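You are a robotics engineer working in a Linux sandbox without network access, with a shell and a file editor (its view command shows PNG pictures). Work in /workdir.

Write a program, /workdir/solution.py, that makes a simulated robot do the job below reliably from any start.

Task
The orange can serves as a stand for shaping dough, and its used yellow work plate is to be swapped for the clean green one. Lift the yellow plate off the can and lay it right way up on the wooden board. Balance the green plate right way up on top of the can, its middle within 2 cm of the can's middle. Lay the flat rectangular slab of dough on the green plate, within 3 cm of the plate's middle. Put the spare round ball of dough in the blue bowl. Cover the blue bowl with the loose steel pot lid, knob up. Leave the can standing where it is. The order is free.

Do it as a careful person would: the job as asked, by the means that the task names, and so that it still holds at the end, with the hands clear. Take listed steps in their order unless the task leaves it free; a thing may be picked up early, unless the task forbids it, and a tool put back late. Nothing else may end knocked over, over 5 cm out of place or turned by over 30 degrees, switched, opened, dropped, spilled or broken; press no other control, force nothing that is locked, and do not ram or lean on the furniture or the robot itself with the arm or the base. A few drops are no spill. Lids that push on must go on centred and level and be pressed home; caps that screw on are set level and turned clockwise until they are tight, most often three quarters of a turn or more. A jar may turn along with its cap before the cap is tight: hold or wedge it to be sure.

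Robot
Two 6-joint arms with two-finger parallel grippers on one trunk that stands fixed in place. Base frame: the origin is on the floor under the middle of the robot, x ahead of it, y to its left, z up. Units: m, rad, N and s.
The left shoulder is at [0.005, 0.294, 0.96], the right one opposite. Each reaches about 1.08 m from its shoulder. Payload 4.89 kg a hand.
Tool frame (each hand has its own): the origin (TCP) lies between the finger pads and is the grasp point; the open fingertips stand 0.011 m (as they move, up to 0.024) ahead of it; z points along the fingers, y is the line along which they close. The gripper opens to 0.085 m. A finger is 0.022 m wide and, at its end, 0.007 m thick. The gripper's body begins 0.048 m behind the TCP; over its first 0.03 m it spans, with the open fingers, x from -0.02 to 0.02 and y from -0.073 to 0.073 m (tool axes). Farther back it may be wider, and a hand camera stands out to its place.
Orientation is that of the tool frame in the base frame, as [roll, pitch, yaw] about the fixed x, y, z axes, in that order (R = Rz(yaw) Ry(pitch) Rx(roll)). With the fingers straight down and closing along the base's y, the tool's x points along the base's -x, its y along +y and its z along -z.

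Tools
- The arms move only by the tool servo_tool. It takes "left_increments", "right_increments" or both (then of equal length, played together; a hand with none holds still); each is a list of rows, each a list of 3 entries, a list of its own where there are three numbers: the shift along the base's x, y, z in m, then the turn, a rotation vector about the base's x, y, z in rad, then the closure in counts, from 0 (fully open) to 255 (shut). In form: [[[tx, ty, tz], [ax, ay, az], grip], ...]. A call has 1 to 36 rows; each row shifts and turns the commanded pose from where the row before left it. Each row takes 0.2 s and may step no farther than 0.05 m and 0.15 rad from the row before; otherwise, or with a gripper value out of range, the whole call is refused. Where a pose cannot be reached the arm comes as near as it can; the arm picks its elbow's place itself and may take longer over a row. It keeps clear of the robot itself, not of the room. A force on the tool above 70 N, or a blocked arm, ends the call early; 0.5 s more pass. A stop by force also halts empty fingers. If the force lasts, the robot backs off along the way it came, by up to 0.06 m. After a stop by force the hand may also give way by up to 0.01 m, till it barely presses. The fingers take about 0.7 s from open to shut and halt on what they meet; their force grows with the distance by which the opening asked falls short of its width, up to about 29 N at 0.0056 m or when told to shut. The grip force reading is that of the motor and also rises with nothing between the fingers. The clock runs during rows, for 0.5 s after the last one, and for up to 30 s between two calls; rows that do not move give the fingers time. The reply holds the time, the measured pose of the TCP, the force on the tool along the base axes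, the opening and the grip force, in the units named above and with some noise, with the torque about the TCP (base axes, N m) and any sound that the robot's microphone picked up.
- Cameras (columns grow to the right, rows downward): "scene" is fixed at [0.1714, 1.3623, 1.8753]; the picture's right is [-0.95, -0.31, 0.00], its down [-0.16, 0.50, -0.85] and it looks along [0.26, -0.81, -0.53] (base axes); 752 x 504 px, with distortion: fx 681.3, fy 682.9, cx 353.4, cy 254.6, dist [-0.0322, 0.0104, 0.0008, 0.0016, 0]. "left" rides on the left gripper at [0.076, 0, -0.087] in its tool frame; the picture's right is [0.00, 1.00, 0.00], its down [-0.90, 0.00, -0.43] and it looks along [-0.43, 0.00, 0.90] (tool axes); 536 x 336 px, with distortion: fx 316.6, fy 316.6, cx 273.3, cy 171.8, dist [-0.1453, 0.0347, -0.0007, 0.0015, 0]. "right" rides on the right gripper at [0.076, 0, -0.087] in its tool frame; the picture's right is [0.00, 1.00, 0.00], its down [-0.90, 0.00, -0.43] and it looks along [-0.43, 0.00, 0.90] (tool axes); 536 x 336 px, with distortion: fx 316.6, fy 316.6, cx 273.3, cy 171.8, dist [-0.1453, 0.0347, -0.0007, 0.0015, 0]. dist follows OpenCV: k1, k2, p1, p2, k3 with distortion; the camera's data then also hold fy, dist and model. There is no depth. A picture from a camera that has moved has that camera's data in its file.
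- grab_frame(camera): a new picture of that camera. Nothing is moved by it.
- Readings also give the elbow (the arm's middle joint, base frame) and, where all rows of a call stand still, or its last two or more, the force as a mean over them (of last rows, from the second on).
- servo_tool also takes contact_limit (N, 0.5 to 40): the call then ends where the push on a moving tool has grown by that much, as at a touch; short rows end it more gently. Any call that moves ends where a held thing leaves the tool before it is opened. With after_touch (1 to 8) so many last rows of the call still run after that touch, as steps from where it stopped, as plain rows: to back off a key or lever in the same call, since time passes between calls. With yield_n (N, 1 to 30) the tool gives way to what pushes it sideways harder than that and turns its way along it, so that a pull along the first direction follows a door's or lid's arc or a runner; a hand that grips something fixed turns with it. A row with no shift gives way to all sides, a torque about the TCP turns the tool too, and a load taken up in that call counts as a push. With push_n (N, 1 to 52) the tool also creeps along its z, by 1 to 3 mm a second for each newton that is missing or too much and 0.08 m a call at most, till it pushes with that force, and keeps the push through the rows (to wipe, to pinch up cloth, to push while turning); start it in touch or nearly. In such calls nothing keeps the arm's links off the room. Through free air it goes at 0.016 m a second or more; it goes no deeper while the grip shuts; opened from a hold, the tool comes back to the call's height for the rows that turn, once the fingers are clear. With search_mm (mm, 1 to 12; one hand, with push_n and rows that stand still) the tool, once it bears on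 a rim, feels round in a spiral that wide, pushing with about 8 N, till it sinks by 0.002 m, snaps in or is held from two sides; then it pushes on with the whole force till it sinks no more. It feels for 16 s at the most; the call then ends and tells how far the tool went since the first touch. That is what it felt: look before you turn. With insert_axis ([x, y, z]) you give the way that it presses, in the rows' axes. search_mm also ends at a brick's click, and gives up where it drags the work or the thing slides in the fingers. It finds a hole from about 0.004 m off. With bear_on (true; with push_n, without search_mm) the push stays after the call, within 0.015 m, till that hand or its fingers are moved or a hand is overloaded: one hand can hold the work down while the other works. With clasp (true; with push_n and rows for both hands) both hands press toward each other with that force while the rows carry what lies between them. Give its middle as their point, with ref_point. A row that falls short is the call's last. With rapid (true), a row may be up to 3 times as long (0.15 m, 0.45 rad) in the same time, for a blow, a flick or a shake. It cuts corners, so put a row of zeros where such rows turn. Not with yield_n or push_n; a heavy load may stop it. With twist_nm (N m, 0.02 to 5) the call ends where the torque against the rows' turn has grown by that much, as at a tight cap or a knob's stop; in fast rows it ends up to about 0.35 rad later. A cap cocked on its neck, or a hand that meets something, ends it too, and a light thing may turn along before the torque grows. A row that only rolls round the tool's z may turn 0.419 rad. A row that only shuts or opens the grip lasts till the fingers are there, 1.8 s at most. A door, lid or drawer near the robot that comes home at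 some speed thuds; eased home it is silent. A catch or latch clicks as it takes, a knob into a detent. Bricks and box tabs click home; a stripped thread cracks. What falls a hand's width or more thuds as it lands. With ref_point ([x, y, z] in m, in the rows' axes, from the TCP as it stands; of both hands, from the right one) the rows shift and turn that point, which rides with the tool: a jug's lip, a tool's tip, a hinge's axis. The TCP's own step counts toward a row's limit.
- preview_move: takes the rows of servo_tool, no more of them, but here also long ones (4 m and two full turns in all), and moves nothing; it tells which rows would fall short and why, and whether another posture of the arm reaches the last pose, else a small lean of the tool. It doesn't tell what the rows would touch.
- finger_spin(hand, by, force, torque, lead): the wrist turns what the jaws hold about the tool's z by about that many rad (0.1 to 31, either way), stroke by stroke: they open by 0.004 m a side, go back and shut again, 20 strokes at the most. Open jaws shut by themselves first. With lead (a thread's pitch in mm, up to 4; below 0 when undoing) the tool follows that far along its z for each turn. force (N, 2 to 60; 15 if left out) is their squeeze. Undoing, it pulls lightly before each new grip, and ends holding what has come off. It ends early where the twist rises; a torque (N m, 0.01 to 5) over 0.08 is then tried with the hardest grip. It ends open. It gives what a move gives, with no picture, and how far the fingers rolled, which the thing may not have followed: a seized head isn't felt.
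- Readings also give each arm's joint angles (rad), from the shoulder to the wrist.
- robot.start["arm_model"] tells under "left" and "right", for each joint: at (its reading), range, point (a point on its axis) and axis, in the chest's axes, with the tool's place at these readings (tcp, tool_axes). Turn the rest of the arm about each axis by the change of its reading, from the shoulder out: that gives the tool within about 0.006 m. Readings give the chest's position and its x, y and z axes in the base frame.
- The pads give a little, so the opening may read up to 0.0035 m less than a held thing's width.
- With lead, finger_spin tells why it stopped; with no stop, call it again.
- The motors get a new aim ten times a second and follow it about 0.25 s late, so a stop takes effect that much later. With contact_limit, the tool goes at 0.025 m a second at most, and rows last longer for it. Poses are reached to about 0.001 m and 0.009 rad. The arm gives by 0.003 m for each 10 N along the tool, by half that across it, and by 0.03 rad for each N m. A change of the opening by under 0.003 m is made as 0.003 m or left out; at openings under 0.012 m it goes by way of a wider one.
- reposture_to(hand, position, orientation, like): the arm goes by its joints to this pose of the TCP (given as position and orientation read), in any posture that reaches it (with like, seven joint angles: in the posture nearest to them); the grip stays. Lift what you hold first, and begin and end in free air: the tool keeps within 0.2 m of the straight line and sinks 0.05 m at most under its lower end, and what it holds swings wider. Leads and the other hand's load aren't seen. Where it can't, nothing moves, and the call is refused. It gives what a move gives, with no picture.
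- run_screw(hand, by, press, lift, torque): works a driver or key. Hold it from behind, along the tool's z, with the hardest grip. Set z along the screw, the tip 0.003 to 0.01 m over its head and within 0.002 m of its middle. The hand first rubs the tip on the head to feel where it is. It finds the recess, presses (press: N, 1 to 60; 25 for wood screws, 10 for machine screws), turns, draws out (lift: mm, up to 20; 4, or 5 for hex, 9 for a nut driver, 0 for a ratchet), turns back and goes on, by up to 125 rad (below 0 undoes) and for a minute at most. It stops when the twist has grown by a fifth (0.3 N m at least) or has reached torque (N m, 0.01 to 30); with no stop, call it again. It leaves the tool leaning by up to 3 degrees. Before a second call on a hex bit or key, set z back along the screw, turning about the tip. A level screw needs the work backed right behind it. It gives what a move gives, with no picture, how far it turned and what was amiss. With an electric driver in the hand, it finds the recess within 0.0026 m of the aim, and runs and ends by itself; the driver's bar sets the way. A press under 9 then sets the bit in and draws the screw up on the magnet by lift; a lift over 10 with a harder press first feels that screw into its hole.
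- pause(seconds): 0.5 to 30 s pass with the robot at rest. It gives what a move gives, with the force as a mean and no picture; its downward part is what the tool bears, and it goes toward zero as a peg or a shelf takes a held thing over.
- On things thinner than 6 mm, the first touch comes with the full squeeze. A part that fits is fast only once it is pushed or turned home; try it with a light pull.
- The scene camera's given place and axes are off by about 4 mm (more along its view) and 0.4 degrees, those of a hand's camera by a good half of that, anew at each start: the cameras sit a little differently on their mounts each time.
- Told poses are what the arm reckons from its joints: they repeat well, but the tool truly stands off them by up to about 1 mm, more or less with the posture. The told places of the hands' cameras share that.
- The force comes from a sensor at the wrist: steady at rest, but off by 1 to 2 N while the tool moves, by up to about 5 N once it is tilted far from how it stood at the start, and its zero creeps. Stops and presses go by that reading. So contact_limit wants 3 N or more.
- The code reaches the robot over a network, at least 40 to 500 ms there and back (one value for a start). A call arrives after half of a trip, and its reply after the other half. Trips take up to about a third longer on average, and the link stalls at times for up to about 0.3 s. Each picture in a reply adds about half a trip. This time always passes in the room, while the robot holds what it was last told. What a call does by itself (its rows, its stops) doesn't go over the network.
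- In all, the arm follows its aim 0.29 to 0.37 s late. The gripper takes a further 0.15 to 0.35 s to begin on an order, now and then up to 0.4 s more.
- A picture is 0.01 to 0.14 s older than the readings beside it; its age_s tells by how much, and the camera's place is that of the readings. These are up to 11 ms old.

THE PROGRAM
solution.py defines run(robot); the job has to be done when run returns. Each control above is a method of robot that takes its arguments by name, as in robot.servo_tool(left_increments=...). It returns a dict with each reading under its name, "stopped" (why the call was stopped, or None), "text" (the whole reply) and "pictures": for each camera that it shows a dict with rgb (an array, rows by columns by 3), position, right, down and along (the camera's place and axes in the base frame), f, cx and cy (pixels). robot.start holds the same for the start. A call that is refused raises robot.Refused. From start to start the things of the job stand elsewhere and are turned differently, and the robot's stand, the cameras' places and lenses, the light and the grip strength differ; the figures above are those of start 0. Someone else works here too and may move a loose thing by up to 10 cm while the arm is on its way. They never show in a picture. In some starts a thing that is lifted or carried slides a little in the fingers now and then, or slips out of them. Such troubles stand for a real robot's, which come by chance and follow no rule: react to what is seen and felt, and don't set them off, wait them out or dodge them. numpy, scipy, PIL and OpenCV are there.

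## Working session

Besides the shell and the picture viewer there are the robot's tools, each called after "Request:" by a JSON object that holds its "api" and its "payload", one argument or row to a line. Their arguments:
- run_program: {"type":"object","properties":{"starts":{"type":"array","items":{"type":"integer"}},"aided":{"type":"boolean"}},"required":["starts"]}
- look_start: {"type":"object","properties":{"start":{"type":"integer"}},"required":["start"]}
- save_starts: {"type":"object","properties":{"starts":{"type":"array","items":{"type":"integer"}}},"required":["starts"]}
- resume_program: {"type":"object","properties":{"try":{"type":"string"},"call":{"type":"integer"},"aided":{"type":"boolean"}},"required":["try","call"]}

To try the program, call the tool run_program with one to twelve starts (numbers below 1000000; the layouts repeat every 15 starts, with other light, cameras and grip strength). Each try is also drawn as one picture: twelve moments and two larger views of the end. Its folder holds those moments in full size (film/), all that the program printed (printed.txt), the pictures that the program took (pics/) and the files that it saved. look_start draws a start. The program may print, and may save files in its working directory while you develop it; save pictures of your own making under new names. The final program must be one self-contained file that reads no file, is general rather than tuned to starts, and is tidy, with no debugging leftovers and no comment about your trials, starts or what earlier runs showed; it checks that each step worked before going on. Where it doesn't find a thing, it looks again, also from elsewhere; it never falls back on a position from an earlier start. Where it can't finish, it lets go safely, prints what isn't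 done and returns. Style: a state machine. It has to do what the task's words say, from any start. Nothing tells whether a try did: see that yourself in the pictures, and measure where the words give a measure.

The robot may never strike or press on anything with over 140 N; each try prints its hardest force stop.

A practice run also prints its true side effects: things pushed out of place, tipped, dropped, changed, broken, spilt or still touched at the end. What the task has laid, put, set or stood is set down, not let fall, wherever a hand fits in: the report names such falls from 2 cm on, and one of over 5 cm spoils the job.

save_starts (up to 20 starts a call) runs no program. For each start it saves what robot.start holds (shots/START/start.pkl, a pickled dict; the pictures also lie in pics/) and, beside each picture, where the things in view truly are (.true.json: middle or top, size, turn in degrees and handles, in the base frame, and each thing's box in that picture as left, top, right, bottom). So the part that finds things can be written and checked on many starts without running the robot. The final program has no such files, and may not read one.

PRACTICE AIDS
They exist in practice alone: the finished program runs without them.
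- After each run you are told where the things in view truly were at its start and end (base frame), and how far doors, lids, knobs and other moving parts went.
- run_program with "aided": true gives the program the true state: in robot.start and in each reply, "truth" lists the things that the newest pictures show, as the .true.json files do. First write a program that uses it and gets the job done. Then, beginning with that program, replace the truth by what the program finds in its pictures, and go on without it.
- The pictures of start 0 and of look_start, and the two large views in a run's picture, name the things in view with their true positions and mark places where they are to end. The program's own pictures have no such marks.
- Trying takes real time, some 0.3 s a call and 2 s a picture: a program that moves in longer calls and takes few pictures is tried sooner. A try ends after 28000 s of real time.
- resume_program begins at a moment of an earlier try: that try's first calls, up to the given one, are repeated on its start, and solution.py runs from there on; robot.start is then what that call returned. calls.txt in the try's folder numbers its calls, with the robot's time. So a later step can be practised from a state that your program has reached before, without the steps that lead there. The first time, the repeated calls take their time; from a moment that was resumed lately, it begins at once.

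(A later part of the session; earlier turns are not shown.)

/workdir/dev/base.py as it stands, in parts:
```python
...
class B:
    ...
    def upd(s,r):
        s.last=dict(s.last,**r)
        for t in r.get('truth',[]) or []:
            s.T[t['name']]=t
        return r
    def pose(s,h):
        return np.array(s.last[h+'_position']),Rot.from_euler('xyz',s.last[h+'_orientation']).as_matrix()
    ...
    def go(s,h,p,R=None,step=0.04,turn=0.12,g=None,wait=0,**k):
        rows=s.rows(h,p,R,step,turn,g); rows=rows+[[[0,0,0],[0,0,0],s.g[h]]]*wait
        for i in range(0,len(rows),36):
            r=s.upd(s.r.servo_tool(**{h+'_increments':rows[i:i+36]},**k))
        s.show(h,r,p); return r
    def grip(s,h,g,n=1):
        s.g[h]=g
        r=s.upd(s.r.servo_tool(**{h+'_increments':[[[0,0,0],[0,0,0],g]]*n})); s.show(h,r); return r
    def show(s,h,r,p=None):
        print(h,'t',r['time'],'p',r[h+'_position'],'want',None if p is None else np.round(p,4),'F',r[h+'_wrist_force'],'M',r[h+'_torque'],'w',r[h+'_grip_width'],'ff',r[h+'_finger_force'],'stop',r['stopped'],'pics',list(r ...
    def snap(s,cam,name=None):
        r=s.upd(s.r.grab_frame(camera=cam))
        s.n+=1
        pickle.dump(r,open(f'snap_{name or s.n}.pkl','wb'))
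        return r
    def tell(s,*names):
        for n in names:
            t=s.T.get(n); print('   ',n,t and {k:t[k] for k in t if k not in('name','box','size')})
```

```bash
cd /workdir && cat dev/d_truth.py dev/e_rig.py dev/f_task.py
```

```text
import pickle, time
def log(*a): print(*a)
NAMES={'fruit plate':'yellow','bread plate':'green','peach can':'can','soup bowl':'bowl','pot lid':'lid','wooden board':'board','dough slab':'slab','dough ball':'ball'}
HEIGHT={'yellow':PLATE_H,'green':PLATE_H,'can':CAN_H,'bowl':BOWL_H,'lid':LID_H,'board':BOARD[2],'slab':SLAB[2],'ball':BALL_H}
class Eyes:
    def __init__(self,rig):
        self.rig=rig; self.things={}; self.n=0; self.raw={}
        self.take(rig.reading,None)
        c=self.things['can'].p; self.room=Room(0.9,c[0]-0.182,c[1]-0.428)
        for cam,pic in rig.reading['pictures'].items(): self.save(cam,pic,None)
    def save(self,cam,pic,held):
        self.n+=1
        pic=dict(pic); pic['rgb']=cv2.imencode('.png',np.ascontiguousarray(pic['rgb']))[1]
        pickle.dump(dict(cam=cam,pic=pic,truth=dict(self.raw),reading={k:v for k,v in self.rig.reading.items() if k not in('pictures','truth','text')},held=held and (held[0],held[1].name,held[1].p,held[1].R),room=(self.room.front,self.room.wall)),open('shot_%03d.pkl'%self.n,'wb'))
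    def take(self,r,held):
        for t in r['truth']:
            n=NAMES.get(t['name'])
            if not n: continue
            self.raw[n]=dict(t,at=self.n+1)
            new=Thing(n,np.array(t['centre'])-HEIGHT[n]/2*UP,turn(np.radians(t['yaw'])*UP))
            if n in('can','bowl','board'): new.p[2]=t['foot_top_z'][0]
            if held and held[1].name==n:
                e=absolute(held[1],*self.rig.pose(held[0]))
                log('    held',n,'true-expected',(np.array(t['centre'])-e.at(HEIGHT[n]/2)).round(4),'tilt',t['tilt'],'exp %.0f'%np.degrees(e.tilt),'w',self.rig.width(held[0]),'ff',self.rig.squeeze(held[0]))
                continue
            if n in self.things and np.linalg.norm(new.p-self.things[n].p)>0.0025:
                log('    MOVED',n,self.things[n].p.round(3),'->',new.p.round(3),'yaw',t['yaw'],'tilt',t['tilt'])
            self.things[n]=new
    def look(self,*cams,held=None):
        for cam in cams:
            r=self.rig.robot.grab_frame(camera=cam)
            self.take(r,held); self.save(cam,r['pictures'][cam],held)

# ---------------------------------------------------------------- the robot

class Setback(Exception):
    """A step did not go as planned."""


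def paced(leg, pace):
    """One pose a row along a leg, easing in and out. `pace` is one value or one for each pose."""
    p, R = leg
    spin = Rotation.from_matrix(R[1:] @ R[:-1].transpose(0, 2, 1)).magnitude()
    length = np.maximum(np.linalg.norm(np.diff(p, axis=0), axis=1), 0.3 * spin) + 1e-9
    gone = np.cumsum(length)
    pace = np.minimum(np.broadcast_to(pace, len(p))[1:], 0.008 + 0.5 * np.minimum(gone - length, gone[-1] - gone))
    clock = np.concatenate([[0], np.cumsum(length / pace)])
    ticks = np.linspace(0, clock[-1], int(np.ceil(clock[-1])) + 1)[1:]
    points = np.column_stack([np.interp(ticks, clock, p[:, k]) for k in range(3)])
    return points, Slerp(clock, Rotation.from_matrix(R))(ticks).as_matrix()


class Rig:
    """The robot's controls in terms of poses, with its latest readings."""

    def __init__(self, robot):
        self.robot = robot
        self.reading = dict(robot.start)
        chest = np.array(self.reading["chest position"])
        self.arms = {hand: Arm(hand, self.reading["arm_model"][hand], chest) for hand in HANDS}
        self.asked = {hand: self.width(hand) for hand in HANDS}

    def pose(self, hand):
        return (np.array(self.reading[f"{hand}_position"]),
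                Rotation.from_euler("xyz", self.reading[f"{hand}_orientation"]).as_matrix())

    def width(self, hand):
        return self.reading[f"{hand}_grip_width"]

    def squeeze(self, hand):
        return self.reading[f"{hand}_finger_force"]

    def hull(self, hand):
        return self.arms[hand].hull(*self.pose(hand), self.width(hand))

    def play(self, hand, points, frames, **guards):
        """Moves through poses, one row each. Returns why it stopped early, or None."""
        closure = int(np.clip(round(255 * (1 - self.asked[hand] / FULL_OPEN)), 0, 255))
        p, R = self.pose(hand)
        shifts = np.diff(np.vstack([p, points]), axis=0)
        frames = np.concatenate([R[None], frames])
        turns = Rotation.from_matrix(frames[1:] @ frames[:-1].transpose(0, 2, 1)).as_rotvec()
        rows = [[shift.tolist(), spin.tolist(), closure] for shift, spin in zip(shifts, turns)]
        for first in range(0, len(rows), 36):
            reply = self.robot.servo_tool(**{f"{hand}_increments": rows[first:first + 36]}, **guards)
            self.reading.update(reply)
            if reply["stopped"]:
                return reply["stopped"]
        return None

    def follow(self, hand, legs, paces, **guards):
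        """Follows legs of dense poses, each at its pace in metres a row."""
        points, frames = zip(*map(paced, legs, paces))
        return self.play(hand, np.concatenate(points), np.concatenate(frames), **guards)

    def straight(self, hand, p, R, pace, **guards):
        return self.follow(hand, [glide(self.pose(hand), (p, R))], [pace], **guards)

    def open_to(self, hand, width, shift=0 * UP):
        """Sets the opening, shifting the tool meanwhile, and waits for the fingers."""
        self.asked[hand] = width
        p, R = self.pose(hand)
        return self.play(hand, np.tile(p + shift, (4, 1)), np.tile(R, (4, 1, 1)))


# ---------------------------------------------------------------- the job

STEPS = {  # thing: (what it ends on, the step in words)
    "yellow": ("board", "lay the yellow plate on the board"),
    "green": ("can", "balance the green plate on the can"),
    "slab": ("green", "lay the slab of dough on the green plate"),
    "ball": ("bowl", "put the ball of dough in the bowl"),
    "lid": ("bowl", "cover the bowl with the lid"),
}
SEAT = {"board": BOARD[2], "can": CAN_H, "green": 0.006, "bowl": BOWL_H - 0.004}
BOWL_FLOOR = 0.005
REST_CAMERA = {"left": np.array([0.27, 0.42, 1.30]), "right": np.array([0.24, -0.25, 1.30])}
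MOST_TRIES = 7


def aimed(camera_at, target, spin=0.0):
    """Tool pose(s) whose camera has the target a little above the picture's middle."""
    sight = unit(target - camera_at)
    right = unit(np.cross(UP, sight))
    spin = np.asarray(spin, float)[..., None]
    right = np.cos(spin) * right + np.sin(spin) * np.cross(sight, right)
    along = unit(sight + 0.16 * np.cross(sight, right))
    R = np.stack([right, np.cross(along, right), along], -1) @ CAMERA_AXES
    return camera_at - R @ CAMERA_AT, R


def spots_for(name, support):
    """Places (x, y, z, cost) for the middle of a thing's underside on its support."""
    if name == "yellow":
        return [(*(support.at(SEAT["board"]) + k * support.R[:, 0]), 0.2 * abs(k)) for k in (0, -0.03, 0.03)]
    if name == "ball":
        shifts = [0 * UP] + [0.012 * heading(a) for a in (0.4, -0.6, -1.6)]
        return [(*(support.at(BOWL_FLOOR + above) + shift), 0.6 * above) for above in (0, 0.007) for shift in shifts]
    return [(*support.at(SEAT[support.name]), 0.0)]


@dataclass
class Plan:
    name: str
    hand: str
    grasp: Poses
    score: float

    @property
    def waiting(self):
        return way_out(self.name, self.grasp.p, self.grasp.R), self.grasp.R


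class Job:
    """The state machine. Each state is a method that returns the next state."""

    def __init__(self, robot):
        self.rig = Rig(robot)
        self.eyes = Eyes(self.rig)
        self.things = self.eyes.things
        self.tries = dict.fromkeys(STEPS, 0)
        self.plan = self.held = self.place = None

    def run(self):
        state = self.survey
        while state:
            log('STATE', state.__name__, self.plan and (self.plan.name, self.plan.hand), self.rig.reading['time'])  # DEV
            try:
                state = state()
            except Setback as setback:
                print(f"{state.__name__}: {setback}")
                state = self.recover

    # ---- what is known

    def rests_on(self, name, support, within):
        a, b = self.things.get(name), self.things.get(support)
        return bool(a and b and flat_distance(a.p, b.p) < within and -0.02 < a.p[2] - b.at(SEAT[support])[2] < 0.02)

    def is_done(self, name):
        thing, support = self.things.get(name), self.things.get(STEPS[name][0])
        if not thing or not support:
            return False
        if name == "ball":
            return flat_distance(thing.p, support.p) < 0.045 and thing.p[2] < support.p[2] + 0.025
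        if name == "yellow":
            on_board = np.abs((thing.p - support.p) @ support.R)[:2] < BOARD[:2] / 2 - 0.06
            return bool(on_board.all()) and self.rests_on(name, "board", 0.1) and thing.tilt < 0.1
        within = {"green": 0.013, "slab": 0.021, "lid": 0.014}[name]
        return self.rests_on(name, support.name, within) and thing.tilt < 0.15

    def is_ready(self, name):
        if name not in self.things or STEPS[name][0] not in self.things:
            return False
        if name == "green":
            return not self.rests_on("yellow", "can", 0.1)
        if name == "slab":
            return self.things["green"].tilt < 0.1
        if name == "ball":
            return not any(self.rests_on(cover, "bowl", 0.12) for cover in ("green", "lid"))
        return name == "yellow" or self.is_done("ball")

    def rest_pose(self, hand):
        room = self.eyes.room
        return aimed(REST_CAMERA[hand], np.array([room.front + 0.2, room.wall + 0.36, room.top + 0.02]))

    def space(self, hand, things=None, other_at_rest=False):
        other = HANDS[hand == "left"]
        hull = self.rig.arms[other].hull(*self.rest_pose(other), FULL_OPEN) if other_at_rest else self.rig.hull(other)
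        return Space(self.rig.arms[hand], self.eyes.room, (things or self.things).values(), hull)

    # ---- planning

    def best_placement(self, space, held, things):
        support = things[STEPS[held.name][0]]
        options = placements(held, spots_for(held.name, support))
        return options, rate_placements(space, held, options, support.name)

    def plans(self, name, hands, things):
        """Ways to take a thing from which it can also be set down, the best first."""
        found = []
        for hand in hands:
            space = self.space(hand, things, other_at_rest=True)
            options = grasps(things[name])
            scores = rate_grasps(space, things[name], options)
            placed, best = {}, -np.inf
            for i in np.argsort(-scores)[:150]:
                if scores[i] == -np.inf or scores[i] < best - 0.004:
                    break
                style = 0 if name == "ball" else options.style[i]
                if style not in placed and len(placed) < 12:
                    held = expected_hold(things[name], options.p[i], options.R[i])
                    placed[style] = self.best_placement(space, held, things)[1].max()
                score = min(scores[i], placed.get(style, -np.inf)) + 0.2 * scores[i]
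                if score > -np.inf:
                    found.append(Plan(name, hand, options[i], score))
                    best = max(best, min(score, scores[i]))
        return sorted(found, key=lambda plan: -plan.score)

    def slab_comes_first(self):
        """Whether the green plate, once on the can, would be in the way of taking the slab."""
        later = dict(self.things, green=Thing("green", self.things["can"].at(CAN_H), np.eye(3)))
        afterwards = max((plan.score for plan in self.plans("slab", HANDS, later)), default=-np.inf)
        if afterwards > 0.005:
            return False
        return any(plan.score > afterwards + 0.003 for plan in self.plans("slab", HANDS, self.things))

    # ---- moving

    def router(self, hand, width=None, touch=()):
        space = self.space(hand)
        if self.held and hand == self.plan.hand:
            return Router(space.without(self.held.name, *self.riders), self.rig.width(hand), load_spheres(self.held), touch)
        return Router(space, max(self.rig.width(hand), width or 0), None, touch)

    def travel(self, hand, pose, width=None, touch=()):
        """Goes to a pose by a clear way. Returns False, without moving, where there is none."""
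        router = self.router(hand, width, touch)
        legs = router.find(self.rig.pose(hand), pose)
        if legs is None:
            log('  no route', hand, np.round(pose[0], 3), router.narrows[:2, 3].round(4))  # DEV
            return False
        if width is not None:
            self.rig.asked[hand] = width
        fastest = 0.034 if router.load is None else 0.024
        paces = [np.clip(0.9 * minimum_filter1d(router.gaps(*leg), 9), 0.008, fastest) for leg in legs]
        stopped = self.rig.follow(hand, legs, paces)
        log('  travel', hand, np.round(pose[0], 3), 'err', np.round(self.rig.pose(hand)[0] - pose[0], 4), 'legs', [(len(l[0]), round(float(router.gaps(*l).min()), 4)) for l in legs], stopped)  # DEV
        if stopped:
            raise Setback(stopped)
        if np.linalg.norm(self.rig.pose(hand)[0] - pose[0]) > 0.008:
            raise Setback(f"the {hand} hand fell short of its goal")
        return True

    def shortlist(self, hand, options, scores, count=4):
        """Indices of a few good poses that differ in the arm's posture, the best and nearest first."""
        arm = self.rig.arms[hand]
        q = arm.joints(options.p, options.R)[0]
        scores = scores - 0.0015 * np.abs(q - arm.joints(*self.rig.pose(hand))[0]) @ JOINT_EFFORT
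        chosen = []
        while len(chosen) < count and scores.max() > -np.inf:
            chosen.append(int(np.argmax(scores)))
            scores = np.where(np.abs(q - q[chosen[-1]]) @ JOINT_EFFORT < 0.4, -np.inf, scores)
        return chosen

    def rest(self, hand):
        pose = self.rest_pose(hand)
        return np.linalg.norm(self.rig.pose(hand)[0] - pose[0]) < 0.01 or self.travel(hand, pose)

    def view(self, hand, target, distance=0.26):
        """Brings a hand's camera to where it has a free view of a point."""
        around, rise, spin, far, _ = grid(np.radians(np.arange(0, 360, 20)), np.radians([40, 55, 70, 85]),
                                          np.radians(np.arange(0, 360, 45)), [distance, 1.3 * distance])
        offset = far[:, None] * (np.cos(rise)[:, None] * heading(around) + np.sin(rise)[:, None] * UP)
        p, R = aimed(target + offset, target, spin)
        space = self.space(hand)
        gap = space.clearance(p, R, FULL_OPEN)
        sight = target + 0.03 * UP + np.linspace(0.15, 0.8, 14)[:, None, None] * offset
        free = np.minimum(space.distance(sight, len(offset), ("counter",)).min(0), 0.04)
        now = space.arm.joints(*self.rig.pose(hand))[0]
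        effort = np.abs(space.arm.joints(p, R)[0] - now) @ JOINT_EFFORT
        score = np.where(gap > 0.02, 25 * free + 0.6 * rise - 0.2 * effort - 2 * far, -np.inf)
        return any(self.travel(hand, (p[i], R[i])) for i in np.argsort(-score)[:4] if score[i] > -np.inf)

    # ---- states

    def survey(self):
        for hand in HANDS:
            self.rest(hand)
        self.eyes.look("left", "right", "scene")
        return self.choose

    def choose(self):
        waiting = [name for name in STEPS if not self.is_done(name) and self.tries[name] < MOST_TRIES]
        ready = [name for name in waiting if self.is_ready(name)]
        if ready[:2] == ["green", "slab"] and self.slab_comes_first():
            ready = ready[1::-1] + ready[2:]
        for name in ready:
            plans = self.plans(name, HANDS, self.things)
            if plans:
                self.plan = plans[0]
                self.tries[name] += 1
                return self.reach
        return self.finish

    def reach(self):
        name, hand = self.plan.name, self.plan.hand
        other = HANDS[hand == "left"]
        self.rest(other)
        self.view(hand, self.things[name].at(0.02))
        self.eyes.look(hand)
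        for _ in range(4):
            plans = self.plans(name, [hand], self.things)
            self.plan = next((plan for plan in plans[:6] if self.travel(hand, plan.waiting, plan.grasp.width)), None)
            if self.plan is None:
                raise Setback(f"no way to take the {name}")
            g = self.plan.grasp; log('  plan', name, hand, 'score %.4f w %.3f' % (self.plan.score, g.width), 'p', g.p.round(4), 'z', g.R[:, 2].round(2), 'y', g.R[:, 1].round(2))  # DEV
            before = self.things[name]
            self.eyes.look(hand)
            if flat_distance(before.p, self.things[name].p) < 0.003:
                return self.grasp
        raise Setback(f"the {name} keeps moving")

    def grasp(self):
        name, hand, grasp = self.plan.name, self.plan.hand, self.plan.grasp
        stopped = self.rig.straight(hand, grasp.p, grasp.R, 0.005, contact_limit=5)
        log('  at grasp err', np.round(self.rig.pose(hand)[0] - grasp.p, 4), stopped)  # DEV
        if np.linalg.norm(self.rig.pose(hand)[0] - grasp.p) > 0.004:
            raise Setback(f"the fingers met something on the way to the {name}")
        self.eyes.look(hand)  # DEV
        held = expected_hold(self.things[name], grasp.p, grasp.R)
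        stopped = self.rig.open_to(hand, 0.0)
        log('  closed w', self.rig.width(hand), 'ff', self.rig.squeeze(hand), 'F', self.rig.reading[hand + '_wrist_force'], stopped)  # DEV
        if abs(self.rig.width(hand) - held_width(held)) > (0.003 if name in PLATES else 0.012):
            raise Setback(f"the fingers did not close on the {name}")
        self.held = held
        self.riders = ("slab",) if name == "green" and self.rests_on("slab", name, 0.09) else ()
        return self.lift

    def lift(self):
        hand = self.plan.hand
        p, R = self.rig.pose(hand)
        aside = np.vstack([0 * UP, 0.01 * heading(np.arange(12) * np.pi / 6)])
        gaps = self.router(hand).gaps(p + 0.018 * UP + aside, np.tile(R, (len(aside), 1, 1)))
        best = np.argmax(np.minimum(gaps, 0.012) - 0.2 * np.linalg.norm(aside, axis=1))
        stopped = self.rig.straight(hand, p + 0.018 * UP + aside[best], R, 0.006)
        if stopped:
            raise Setback(stopped)
        self.eyes.look(hand, held=(hand, self.held))
        return self.carry

    def carry(self):
        name, hand = self.plan.name, self.plan.hand
        support = STEPS[name][0]
        for _ in range(4):
            options, scores = self.best_placement(self.router(hand).space, self.held, self.things)
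            order = self.shortlist(hand, options, scores)
            self.place = next((options[i] for i in order
                               if self.travel(hand, (options.p[i] + 0.025 * UP, options.R[i]))), None)
            if self.place is None:
                raise Setback(f"no way to set the {name} down")
            log('  place score %.4f' % scores[order[0]], 'p', self.place.p.round(4), 'z', self.place.R[:, 2].round(2))  # DEV
            before = self.things[support]
            self.eyes.look(*HANDS, held=(hand, self.held))
            if flat_distance(before.p, self.things[support].p) < 0.003:
                return self.set_down
        raise Setback(f"the {support} keeps moving")

    def set_down(self):
        name, hand, place = self.plan.name, self.plan.hand, self.place
        stopped = self.rig.straight(hand, place.p - 0.008 * UP, place.R, 0.004, contact_limit=3)
        p, R = self.rig.pose(hand)
        log('  down err', np.round(p - place.p, 4), 'F', self.rig.reading[hand + '_wrist_force'], 'w', self.rig.width(hand), stopped)  # DEV
        self.rig.open_to(hand, float(place.width), 0.003 * UP if name in PLATES else 0 * UP)
        self.things[name] = absolute(self.held, p, R)
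        self.held = None
        stopped = self.rig.straight(hand, way_out(name, *self.rig.pose(hand)), R, 0.008)
        if stopped:
            raise Setback(stopped)
        self.eyes.look(*HANDS)
        return self.choose

    def recover(self):
        if self.plan:
            hand = self.plan.hand
            self.eyes.look(hand, "scene")
            self.held = None
            self.rig.open_to(hand, min(self.rig.width(hand) + 0.015, FULL_OPEN))
            p, R = self.rig.pose(hand)
            self.rig.straight(hand, way_out(self.plan.name, p, R), R, 0.008)
        return self.survey

    def finish(self):
        for hand in HANDS:
            self.rest(hand)
        self.eyes.look("left", "right", "scene")
        for name, (_, words) in STEPS.items():
            if not self.is_done(name):
                print(f"Not done: {words}.")
        return None


def run(robot):
    Job(robot).run()
```

```bash
cd /workdir && cat dev/base.py build.sh fk.sh; cat fake.py; sed -n 40,56p runs/004_start0/calls.txt | cut -c1-200; ls runs/004_start0 | grep -v shot_; grep -n "dough\|broken" runs/004_start0/*.txt | cut -c1-300 | head
```

```text
import numpy as np, cv2, pickle
from scipy.spatial.transform import Rotation as Rot
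def unit(v):
    v=np.asarray(v,float); return v/np.linalg.norm(v)
def side_R(az,pitch,sign):
    u=np.array([np.cos(az),np.sin(az),0]); up=np.array([0,0,1.])
    z=np.cos(pitch)*u-np.sin(pitch)*up; y=sign*(np.sin(pitch)*u+np.cos(pitch)*up)
    return np.column_stack([np.cross(y,z),y,z])
def down_R(az=0,lean=0,roll=0):
    R0=np.array([[-1,0,0],[0,1,0],[0,0,-1.]])
    return Rot.from_euler('z',az).as_matrix()@Rot.from_euler('y',-lean).as_matrix()@R0@Rot.from_euler('z',roll).as_matrix()
class B:
    def __init__(s,robot):
        s.r=robot; s.last=robot.start; s.g={'left':0,'right':0}; s.T={}; s.n=0; s.upd(robot.start)
    def upd(s,r):
        s.last=dict(s.last,**r)
        for t in r.get('truth',[]) or []:
            s.T[t['name']]=t
        return r
    def pose(s,h):
        return np.array(s.last[h+'_position']),Rot.from_euler('xyz',s.last[h+'_orientation']).as_matrix()
    def rows(s,h,p,R,step=0.04,turn=0.12,g=None):
        p0,R0=s.pose(h); R=R0 if R is None else R
        d=np.asarray(p)-p0; w=Rot.from_matrix(R@R0.T).as_rotvec()
        n=int(max(1,np.ceil(np.linalg.norm(d)/step),np.ceil(np.linalg.norm(w)/turn)))
        if g is not None: s.g[h]=g
        return [[(d/n).tolist(),(w/n).tolist(),s.g[h]]]*n
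    def go(s,h,p,R=None,step=0.04,turn=0.12,g=None,wait=0,**k):
        rows=s.rows(h,p,R,step,turn,g); rows=rows+[[[0,0,0],[0,0,0],s.g[h]]]*wait
        for i in range(0,len(rows),36):
            r=s.upd(s.r.servo_tool(**{h+'_increments':rows[i:i+36]},**k))
        s.show(h,r,p); return r
    def grip(s,h,g,n=1):
        s.g[h]=g
        r=s.upd(s.r.servo_tool(**{h+'_increments':[[[0,0,0],[0,0,0],g]]*n})); s.show(h,r); return r
    def show(s,h,r,p=None):
        print(h,'t',r['time'],'p',r[h+'_position'],'want',None if p is None else np.round(p,4),'F',r[h+'_wrist_force'],'M',r[h+'_torque'],'w',r[h+'_grip_width'],'ff',r[h+'_finger_force'],'stop',r['stopped'],'pics',list(r.get('pictures',{})))
    def snap(s,cam,name=None):
        r=s.upd(s.r.grab_frame(camera=cam))
        s.n+=1
        pickle.dump(r,open(f'snap_{name or s.n}.pkl','wb'))
        return r
    def tell(s,*names):
        for n in names:
            t=s.T.get(n); print('   ',n,t and {k:t[k] for k in t if k not in('name','box','size')})
#!/bin/sh
cd /workdir && cat dev/a_head.py dev/b_kin.py dev/c_plan.py dev/d_truth.py dev/e_rig.py dev/f_task.py > solution.py
#!/bin/bash
cd /workdir; ./build.sh; export OMP_NUM_THREADS=1; (timeout 550 python3 fake.py 0 1 2 3 4 5 6 > /tmp/f1.txt 2>&1 &  timeout 550 python3 fake.py 7 8 9 10 11 12 13 14 > /tmp/f2.txt 2>&1; wait); cat /tmp/f1.txt /tmp/f2.txt | grep -v -E '^STATE|travel|held|closed|at grasp|down err|MOVED|  plan|  place' | tr '\n' '|' | tr -s ' ' | sed 's/===/\n/g' | cut -c1-600
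# kinematic stand-in for the robot: checks the logic offline
import sys,time,os,numpy as np
from truth import *
from scipy.spatial.transform import Rotation
class Fake:
    class Refused(Exception): pass
    def __init__(s,n,G):
        s.G=G; s.start=start(n); s.T={k:dict(v) for k,v in truth(n).items() if k in G['NAMES']}; s.start['truth']=list(s.T.values())
        s.r={k:v for k,v in s.start.items() if k not in('pictures','truth')}; s.held=None; s.calls=0
    def servo_tool(s,contact_limit=None,**k):
        (key,rows),=k.items(); h=key.split('_')[0]; G=s.G; s.calls+=1
        p=np.array(s.r[h+'_position']);R=Rotation.from_euler('xyz',s.r[h+'_orientation']).as_matrix()
        for d,w,g in rows:
            assert np.linalg.norm(d)<=0.05 and np.linalg.norm(w)<=0.15,(d,w)
            p=p+d; R=Rotation.from_rotvec(w).as_matrix()@R
        if contact_limit and s.held: p[2]+=0.008
        s.r['time']+=0.2*len(rows)+0.5
        s.r[h+'_position']=p.tolist(); s.r[h+'_orientation']=Rotation.from_matrix(R).as_euler('xyz').tolist()
        w=0.0853*(1-g/255); job=s.job
        if job.plan and job.plan.hand==h:
            nm=[k for k,v in G['NAMES'].items() if v==job.plan.name][0]
            if g>=254:
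                if not s.held: s.held=G['expected_hold'](job.things[job.plan.name],p,R); s.rider=job.plan.name=='green' and job.is_done('slab')
                w=G['held_width'](s.held); e=G['absolute'](s.held,p,R); c=e.at(G['HEIGHT'][e.name]/2)
                if s.rider: s.T['dough slab']['centre']=(np.array(s.T['dough slab']['centre'])+c-s.T[nm]['centre']).tolist()
                s.T[nm]['centre']=c.tolist()
            else: s.held=None
        s.r[h+'_grip_width']=w
        return dict(s.r,stopped=None)
    def grab_frame(s,camera): return dict(truth=list(s.T.values()),pictures={camera:None})
if __name__=='__main__':
    G={}; exec(compile(''.join(open('dev/'+f).read() for f in ['a_head.py','b_kin.py','c_plan.py','d_truth.py','e_rig.py','f_task.py']),'solution.py','exec'),G) if False else None
    import types; m=types.ModuleType('sol'); sys.modules['sol']=m; G=m.__dict__
    exec(compile(open('solution.py').read(),'solution.py','exec'),G)
    G['Eyes'].save=lambda *a:None
    for n in map(int,sys.argv[1:]):
        t=time.time(); print('=== start',n); f=Fake(n,G); f.job=G['Job'](f); f.job.run(); print('cpu',time.time()-t,'calls',f.calls,'time',f.r['time'])
40 86.2 s grab_frame
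41 93.8 s servo_tool
42 94.0 s grab_frame
43 101.1 s servo_tool
44 101.2 s grab_frame
45 104.2 s servo_tool
46 104.3 s grab_frame
47 106.5 s servo_tool
48 106.6 s grab_frame
49 106.7 s grab_frame
50 108.8 s servo_tool
51 110.9 s servo_tool
52 118.6 s servo_tool
53 118.7 s grab_frame
54 118.9 s grab_frame
55 119.0 s grab_frame
56 128.3 s servo_tool
calls.txt
film
film.png
pics
printed.txt
solution.py
runs/004_start0/printed.txt:213:Not done: lay the slab of dough on the green plate.
```

```bash
cd /workdir && cat > dev/ex3.py <<'EOF'
def cnt(w): return int(round(255*(1-w/0.0853)))
def run(robot):
    b=B(robot); h='left'
    b.g[h]=cnt(0.070); b.show(h,dict(b.last,stopped=None))
    for w in (0.0595,0.056,0.0525,0.049):
        print('ask',w); b.grip(h,cnt(w),1)
        r=b.upd(robot.pause(seconds=0.5)); b.show(h,r)
    b.snap(h); b.tell('dough slab')
    p,R=b.pose(h)
    b.go(h,p+[0,0,0.02],step=0.005); b.snap(h); b.tell('dough slab')
    r=b.upd(robot.pause(seconds=5)); b.show(h,r); b.snap(h); b.tell('dough slab')
    b.go(h,p,step=0.005)
    for w in (0.0455,):
        print('ask',w); b.grip(h,cnt(w),1)
        r=b.upd(robot.pause(seconds=0.5)); b.show(h,r)
    b.go(h,p+[0,0,0.02],step=0.005); b.snap(h); b.tell('dough slab')
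    r=b.upd(robot.pause(seconds=5)); b.show(h,r); b.snap(h); b.tell('dough slab')
    b.go(h,p,step=0.005)
    b.grip(h,cnt(0.065),1)
    b.go(h,p+[0,0,0.05],step=0.01); b.snap(h); print(b.T['dough slab'])
EOF
cp solution.py /tmp/sol_aided.py; cat dev/base.py dev/ex3.py > solution.py
```

```text
(no output)
```

Request:
{"api": "resume_program", "payload": {
  "try": "004_start0",
  "call": 46,
  "aided": true
}}

```text
start 0: the program ran to its end; ended at 139 s after 24 calls; force stops 0; side effects: none; picture: runs/005_start0/film.png
truly, at the start (base frame, m): fruit plate middle [0.63, 0.03, 1.026], turned -90.0 degrees; wooden board middle [0.561, 0.227, 0.908], turned -95.0 degrees; bread plate middle [0.6, -0.2, 0.964], turned -90.0 degrees; peach can middle [0.63, 0.03, 0.957], turned -90.0 degrees; dough slab middle [0.753, -0.23, 0.909], turned 95.0 degrees; dough ball middle [0.807, -0.077, 0.917], turned -91.0 degrees; soup bowl middle [0.6, -0.2, 0.931], turned -90.0 degrees; pot lid middle [0.795, 0.09, 0.922], turned -90.0 degrees; strainer middle [0.65, -0.373, 1.291], turned -90.0 degrees; silicone pot grip middle [0.4, -0.493, 1.051], turned -90.0 degrees; silicone pot grip middle [0.4, -0.576, 1.051], turned -90.0 degrees; microwave door middle [0.378, -0.636, 1.391], turned to 0.0 degrees (shut 0.0, open 100.0); tea strainer middle [0.82, -0.385, 1.279], turned -90.0 degrees; spatula middle [0.883, 0.236, 1.039], turned -126.0 degrees
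truly, at the end (base frame, m): fruit plate middle [0.57, 0.212, 0.927], turned -90.0 degrees; wooden board middle [0.561, 0.227, 0.908], turned -95.0 degrees; bread plate middle [0.629, 0.032, 1.026], turned -101.0 degrees; peach can middle [0.63, 0.03, 0.957], turned -90.0 degrees; dough slab middle [0.754, -0.23, 0.909], turned 95.0 degrees; dough ball middle [0.807, -0.077, 0.917], turned -91.0 degrees; soup bowl middle [0.6, -0.2, 0.931], turned -90.0 degrees; pot lid middle [0.795, 0.09, 0.922], turned -90.0 degrees; wooden spoon middle [0.897, -0.148, 1.05], turned -162.0 degrees; spoon crock middle [0.945, -0.15, 0.975], turned -90.0 degrees; utensil unit top drawer middle [0.694, -0.165, 0.719], slid to 0.0 (shut 0.0, open 0.43); wooden spatula middle [0.944, -0.086, 1.073], turned -154.0 degrees; wooden spoon middle [0.951, -0.223, 1.089], turned -147.0 degrees; wooden spoon middle [0.995, -0.145, 1.054], turned -153.0 degrees; salt jar middle [0.96, 0.015, 0.975], turned -90.0 degrees; salt jar lid middle [0.96, 0.015, 1.066], turned -90.0 degrees
truly, parts that move: microwave door turns from 0 (shut) to 100 (open) degrees: 0 at the start, 0 to 0 on the way, 0 at the end; utensil unit top drawer slides from 0 (shut) to 430 (open) mm: 0 at the start, 0 to 0 on the way, 0 at the end; front right gas knob turns from 0 (shut) to 180 (open) degrees: 0 at the start, 0 to 0 on the way, 0 at the end; oven door turns from 0 (shut) to 88 (open) degrees: -0 at the start, -0 to -0 on the way, -0 at the end
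ne F [-0.4, 0.4, -0.8] M [-0.13, -0.07, 0.04] w 0.0524 ff 0.1 stop None pics []
left t 112.2 p [0.7521, -0.2248, 0.9267] want None F [-0.3, 0.2, -0.8] M [-0.11, -0.07, 0.04] w 0.0524 ff 0.1 stop None pics []
ask 0.049
left t 113.8 p [0.7521, -0.2248, 0.9267] want None F [-0.5, 0.3, -0.8] M [-0.13, -0.09, 0.05] w 0.0489 ff 1.1 stop None pics []
left t 114.8 p [0.7521, -0.2248, 0.9267] want None F [-0.5, 0.1, -0.7] M [-0.11, -0.09, 0.04] w 0.0491 ff 1.0 stop None pics []
    dough slab {'centre': [0.753, -0.23, 0.909], 'yaw': 95.0, 'tilt': 0, 'foot_top_z': [0.9, 0.918]}
left t 116.7 p [0.7521, -0.2247, 0.947] want [ 0.7521 -0.2248  0.9467] F [-0.5, 0.4, -1.2] M [-0.14, -0.11, 0.04] w 0.0489 ff 0.1 stop None pics []
    dough slab {'centre': [0.753, -0.229, 0.909], 'yaw': 95.0, 'tilt': 0, 'foot_top_z': [0.9, 0.918]}
left t 122.4 p [0.7521, -0.2247, 0.9468] want None F [-0.5, 0.3, -1.4] M [-0.15, -0.13, 0.04] w 0.0489 ff 0.0 stop None pics []
    dough slab {'centre': [0.753, -0.229, 0.909], 'yaw': 95.0, 'tilt': 0, 'foot_top_z': [0.9, 0.918]}
left t 124.3 p [0.752, -0.2242, 0.9272] want [ 0.7521 -0.2248  0.9267] F [-0.3, 0.9, 0.8] M [-0.16, -0.03, 0.0] w 0.0489 ff 1.1 stop None pics []
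ask 0.0455
left t 125.4 p [0.752, -0.2241, 0.9274] want None F [-0.2, 0.3, 0.4] M [-0.08, -0.05, 0.02] w 0.044 ff 2.4 stop None pics []
left t 126.5 p [0.752, -0.2241, 0.9274] want None F [-0.2, 0.7, 0.5] M [-0.1, -0.06, 0.01] w 0.044 ff 3.0 stop None pics []
left t 128.1 p [0.7527, -0.2254, 0.9466] want [ 0.7521 -0.2248  0.9467] F [-0.2, 0.0, -1.7] M [-0.06, -0.07, 0.04] w 0.044 ff 2.5 stop None pics []
    dough slab {'centre': [0.755, -0.23, 0.928], 'yaw': 95.0, 'tilt': 0, 'foot_top_z': [0.919, 0.937]}
left t 133.8 p [0.7527, -0.2254, 0.9466] want None F [-0.2, 0.1, -1.8] M [-0.07, -0.07, 0.03] w 0.044 ff 2.1 stop None pics []
    dough slab {'centre': [0.755, -0.23, 0.928], 'yaw': 95.0, 'tilt': 0, 'foot_top_z': [0.919, 0.937]}
left t 135.4 p [0.7513, -0.2246, 0.9272] want [ 0.7521 -0.2248  0.9267] F [-0.4, 0.4, 0.9] M [-0.13, -0.04, 0.04] w 0.044 ff 3.0 stop None pics []
left t 137.0 p [0.751, -0.2247, 0.9261] want None F [-0.1, 0.5, -0.7] M [-0.12, -0.05, 0.04] w 0.0648 ff 0.1 stop None pics []
left t 138.9 p [0.7522, -0.2246, 0.9764] want [ 0.7521 -0.2248  0.9767] F [0.0, 0.2, -1.1] M [-0.11, -0.06, 0.0] w 0.0648 ff 0.1 stop None pics []
{'name': 'dough slab', 'centre': [0.754, -0.23, 0.909], 'size': [0.08, 0.05, 0.018], 'yaw': 95.0, 'tilt': 0, 'foot_top_z': [0.9, 0.918]}
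```

```bash
cd /workdir && cat > dev/ex3.py <<'EOF'
def cnt(w): return int(round(255*(1-w/0.0853)))
def run(robot):
    b=B(robot); h='left'
    b.show=lambda h,r,p=None: print(r['time'],'w',r[h+'_grip_width'],'ff',r[h+'_finger_force'],'Fz',r[h+'_wrist_force'][2],r['stopped'])
    b.g[h]=cnt(0.070)
    p,R=b.pose(h)
    for w in (0.056,0.0465,0.043,0.040):
        print('ask',w); b.grip(h,cnt(w),1)
        r=b.upd(robot.pause(seconds=0.5)); b.show(h,r)
        if w<0.05:
            b.go(h,p+[0,0,0.02],step=0.005); b.go(h,p+[0,0,0.06],step=0.03); b.go(h,p+[0,0,0.02],step=0.03); b.snap(h); b.tell('dough slab'); print(b.T['dough slab']['size'])
            b.go(h,p,step=0.005)
    b.grip(h,cnt(0.065),1)
    b.go(h,p+[0,0,0.05],step=0.01); b.snap(h); print(b.T['dough slab'])
EOF
cat dev/base.py dev/ex3.py > solution.py
```

```text
(no output)
```

Request:
{"api": "resume_program", "payload": {
  "try": "004_start0",
  "call": 46,
  "aided": true
}}

```text
start 0: the program ran to its end; ended at 136 s after 26 calls; force stops 0; side effects: none; picture: runs/006_start0/film.png
truly, at the start (base frame, m): fruit plate middle [0.63, 0.03, 1.026], turned -90.0 degrees; wooden board middle [0.561, 0.227, 0.908], turned -95.0 degrees; bread plate middle [0.6, -0.2, 0.964], turned -90.0 degrees; peach can middle [0.63, 0.03, 0.957], turned -90.0 degrees; dough slab middle [0.753, -0.23, 0.909], turned 95.0 degrees; dough ball middle [0.807, -0.077, 0.917], turned -91.0 degrees; soup bowl middle [0.6, -0.2, 0.931], turned -90.0 degrees; pot lid middle [0.795, 0.09, 0.922], turned -90.0 degrees; strainer middle [0.65, -0.373, 1.291], turned -90.0 degrees; silicone pot grip middle [0.4, -0.493, 1.051], turned -90.0 degrees; silicone pot grip middle [0.4, -0.576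, 1.051], turned -90.0 degrees; microwave door middle [0.378, -0.636, 1.391], turned to 0.0 degrees (shut 0.0, open 100.0); tea strainer middle [0.82, -0.385, 1.279], turned -90.0 degrees; spatula middle [0.883, 0.236, 1.039], turned -126.0 degrees
truly, at the end (base frame, m): fruit plate middle [0.57, 0.212, 0.927], turned -90.0 degrees; wooden board middle [0.561, 0.227, 0.908], turned -95.0 degrees; bread plate middle [0.629, 0.032, 1.026], turned -101.0 degrees; peach can middle [0.63, 0.03, 0.957], turned -90.0 degrees; dough slab middle [0.753, -0.232, 0.909], turned 95.0 degrees; dough ball middle [0.807, -0.077, 0.917], turned -91.0 degrees; soup bowl middle [0.6, -0.2, 0.931], turned -90.0 degrees; pot lid middle [0.795, 0.09, 0.922], turned -90.0 degrees; wooden spoon middle [0.897, -0.148, 1.05], turned -162.0 degrees; spoon crock middle [0.945, -0.15, 0.975], turned -90.0 degrees; utensil unit top drawer middle [0.694, -0.165, 0.719], slid to 0.0 (shut 0.0, open 0.43); wooden spatula middle [0.944, -0.086, 1.073], turned -154.0 degrees; wooden spoon middle [0.951, -0.223, 1.089], turned -147.0 degrees; wooden spoon middle [0.995, -0.145, 1.054], turned -153.0 degrees; salt jar middle [0.96, 0.015, 0.975], turned -90.0 degrees; salt jar lid middle [0.96, 0.015, 1.066], turned -90.0 degrees
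truly, parts that move: microwave door turns from 0 (shut) to 100 (open) degrees: 0 at the start, 0 to 0 on the way, 0 at the end; utensil unit top drawer slides from 0 (shut) to 430 (open) mm: 0 at the start, 0 to 0 on the way, 0 at the end
ask 0.056
105.7 w 0.0556 ff 0.1 Fz -1.1 None
106.8 w 0.0556 ff 0.0 Fz -1.0 None
ask 0.0465
108.3 w 0.0459 ff 1.3 Fz -0.5 None
109.4 w 0.0459 ff 1.8 Fz -0.6 None
111.2 w 0.0459 ff 0.8 Fz -2.1 None
112.4 w 0.0459 ff 0.9 Fz -1.9 None
113.5 w 0.0459 ff 0.6 Fz -1.4 None
    dough slab {'centre': [0.752, -0.231, 0.929], 'yaw': 95.0, 'tilt': 0, 'foot_top_z': [0.92, 0.938]}
[0.08, 0.05, 0.018]
115.2 w 0.0459 ff 1.3 Fz -1.4 None
ask 0.043
116.4 w 0.0424 ff 4.0 Fz -0.1 None
117.4 w 0.0424 ff 3.5 Fz 0.0 None
119.0 w 0.0424 ff 3.9 Fz -2.2 None
120.1 w 0.0424 ff 3.7 Fz -2.0 None
121.3 w 0.0424 ff 4.5 Fz -1.3 None
    dough slab {'centre': [0.753, -0.231, 0.925], 'yaw': 95.0, 'tilt': 0, 'foot_top_z': [0.916, 0.935]}
[0.08, 0.05, 0.018]
123.2 w 0.0424 ff 4.4 Fz 3.0 None
ask 0.04
125.0 w 0.0451 ff 11.9 Fz -0.8 stopped in row 1 (left hand): the held thing left the tool; the commanded pose is now the measured one
126.1 w 0.0397 ff 5.3 Fz 0.0 None
127.8 w 0.0397 ff 5.1 Fz -1.5 None
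129.0 w 0.0397 ff 5.0 Fz -2.1 None
130.1 w 0.0397 ff 5.1 Fz -1.4 None
    dough slab {'centre': [0.753, -0.231, 0.925], 'yaw': 95.0, 'tilt': 1, 'foot_top_z': [0.916, 0.935]}
[0.08, 0.05, 0.018]
132.0 w 0.0397 ff 5.1 Fz 4.0 None
133.8 w 0.0645 ff 0.0 Fz -0.7 None
135.5 w 0.0645 ff 0.1 Fz -1.1 None
{'name': 'dough slab', 'centre': [0.753, -0.232, 0.909], 'size': [0.08, 0.05, 0.018], 'yaw': 95.0, 'tilt': 0, 'foot_top_z': [0.9, 0.918]}
```

```bash
cd /workdir && cp /tmp/sol_aided.py solution.py; cat mont.py geo.py truth.py; ls shots/0 shots/0/pics; ls runs/004_start0/pics | head -20; python3 - <<'EOF'
import pickle
d=pickle.load(open('runs/004_start0/shot_010.pkl','rb'))
print(d.keys(), d['cam'], {k:v for k,v in d['pic'].items() if k!='rgb'})
print(d['truth']['lid'])
print(d['reading'].keys())
EOF
```

```text
import sys,cv2,numpy as np,os
def mont(files,out,cols=3,w=536,rot=0):
    ims=[]
    for f in files:
        im=cv2.imread(f) if isinstance(f,str) else f
        im=cv2.resize(im,(w,int(w*336/536)),interpolation=cv2.INTER_AREA if im.shape[1]>w else cv2.INTER_CUBIC)
        if rot: im=np.ascontiguousarray(np.rot90(im,rot))
        if isinstance(f,str): cv2.putText(im,os.path.basename(f)[:-4],(5,15),0,0.5,(0,255,255),1)
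        ims.append(im)
    while len(ims)%cols: ims.append(ims[0]*0)
    cv2.imwrite(out,np.vstack([np.hstack(ims[i:i+cols]) for i in range(0,len(ims),cols)]))
if __name__=='__main__':
    mont(sys.argv[5:],sys.argv[1],int(sys.argv[2]),int(sys.argv[3]),int(sys.argv[4]))
import numpy as np, cv2
from truth import *
def proj(c,P):
    P=np.asarray(P,float); d=P-c['position']
    z=d@c['along']; x=d@c['right']/z; y=d@c['down']/z
    k1,k2,p1,p2,k3=c['dist']; r2=x*x+y*y
    f=1+k1*r2+k2*r2*r2+k3*r2**3
    xd=x*f+2*p1*x*y+p2*(r2+2*x*x); yd=y*f+p1*(r2+2*y*y)+2*p2*x*y
    return np.stack([c['f']*xd+c['cx'],c['fy']*yd+c['cy']],-1)
def rays(c,uv):
    uv=np.asarray(uv,float).reshape(-1,1,2)
    K=np.array([[c['f'],0,c['cx']],[0,c['fy'],c['cy']],[0,0,1]])
    n=cv2.undistortPointsIter(uv,K,np.asarray(c['dist'],float),None,None,(3,30,1e-9)).reshape(-1,2)
    d=n[:,:1]*c['right']+n[:,1:]*c['down']+c['along']
    return d/np.linalg.norm(d,axis=1,keepdims=True)
def scam(s,cam='scene'):
    c=dict(start(s)['pictures'][cam]); o=np.array(truth(s)['peach can']['centre']); o[2]=0
    c['position']=c['position']-o
    return c
def tri(obs):
    A=np.zeros((3,3));b=np.zeros(3);L=[]
    for c,uv in obs:
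        if isinstance(c,int): c=scam(c)
        d=rays(c,uv)[0]; M=np.eye(3)-np.outer(d,d); A+=M; b+=M@c['position']; L.append((M,c['position']))
    p=np.linalg.solve(A,b)
    return p.round(3),[round(float(np.linalg.norm(M@(p-o))),3) for M,o in L]
def onplane(c,uv,axis,val):
    if isinstance(c,int): c=scam(c)
    d=rays(c,uv); t=(val-c['position'][axis])/d[:,axis]
    return c['position']+d*t[:,None]
import json,glob,pickle,numpy as np
def truth(s):
    T={}
    for c in ['scene','left','right']:
        for t in json.load(open(f'shots/{s}/pics/000_{c}.true.json'))['things']:
            T.setdefault(t['name'],t)
    return T
def start(s): return pickle.load(open(f'shots/{s}/start.pkl','rb'))
if __name__=='__main__':
  for s in range(20):
    T=truth(s); d=start(s)
    print('==',s,'L',d['left_position'],d['left_orientation'],'R',d['right_position'],d['right_orientation'],d['chest position'], d['pictures']['scene']['position'])
    for n,t in T.items():
        print('    ',n,t['centre'],t.get('size'),t.get('yaw'),t.get('tilt'),t.get('foot_top_z'))
shots/0:
pics
start.pkl

shots/0/pics:
000_left.json
000_left.png
000_left.true.json
000_right.json
000_right.png
000_right.true.json
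000_scene.json
000_scene.png
000_scene.true.json
000_left.json
000_left.png
000_right.json
000_right.png
000_scene.json
000_scene.png
004_left.json
004_left.png
005_right.json
005_right.png
006_scene.json
006_scene.png
009_left.json
009_left.png
012_left.json
012_left.png
014_left.json
014_left.png
018_left.json
018_left.png
dict_keys(['cam', 'pic', 'truth', 'reading', 'held', 'room']) left {'position': array([0.4492, 0.0759, 1.0867]), 'right': array([0.3715, 0.0672, 0.926 ]), 'down': array([-0.2319, -0.959 ,  0.1626]), 'along': array([ 0.899 , -0.2751, -0.3407]), 'f': 316.6, 'cx': 273.3, 'cy': 171.8, 'fy': 316.6, 'dist': array([-0.1453,  0.0347, -0.0007,  0.0015,  0.    ]), 'model': 'radial', 'age_s': 0.035}
{'name': 'pot lid', 'centre': [0.795, 0.09, 0.922], 'size': [0.178, 0.178, 0.045], 'yaw': -90.0, 'tilt': 0, 'foot_top_z': [0.9, 0.945], 'at': 10}
dict_keys(['stopped', 'time', 'left_position', 'left_orientation', 'left_wrist_force', 'left_torque', 'left_grip_width', 'left_finger_force', 'left_joint angles', 'left_elbow', 'right_position', 'right_orientation', 'right_wrist_force', 'right_torque', 'right_grip_width', 'right_finger_force', 'right_joint angles', 'right_elbow', 'chest position', 'chest axes', 'arm_model', "left joints allow a turn about the tool's z of", "right joints allow a turn about the tool's z of", 'left_mean force', 'right_mean force'])
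```

```bash
cd /workdir && ls runs/004_start0/pics/*.png | wc -l; python3 mont.py view/m1.png 4 480 0 $(ls runs/004_start0/pics/*.png | sed -n 2,25p)
```

```text
113
```

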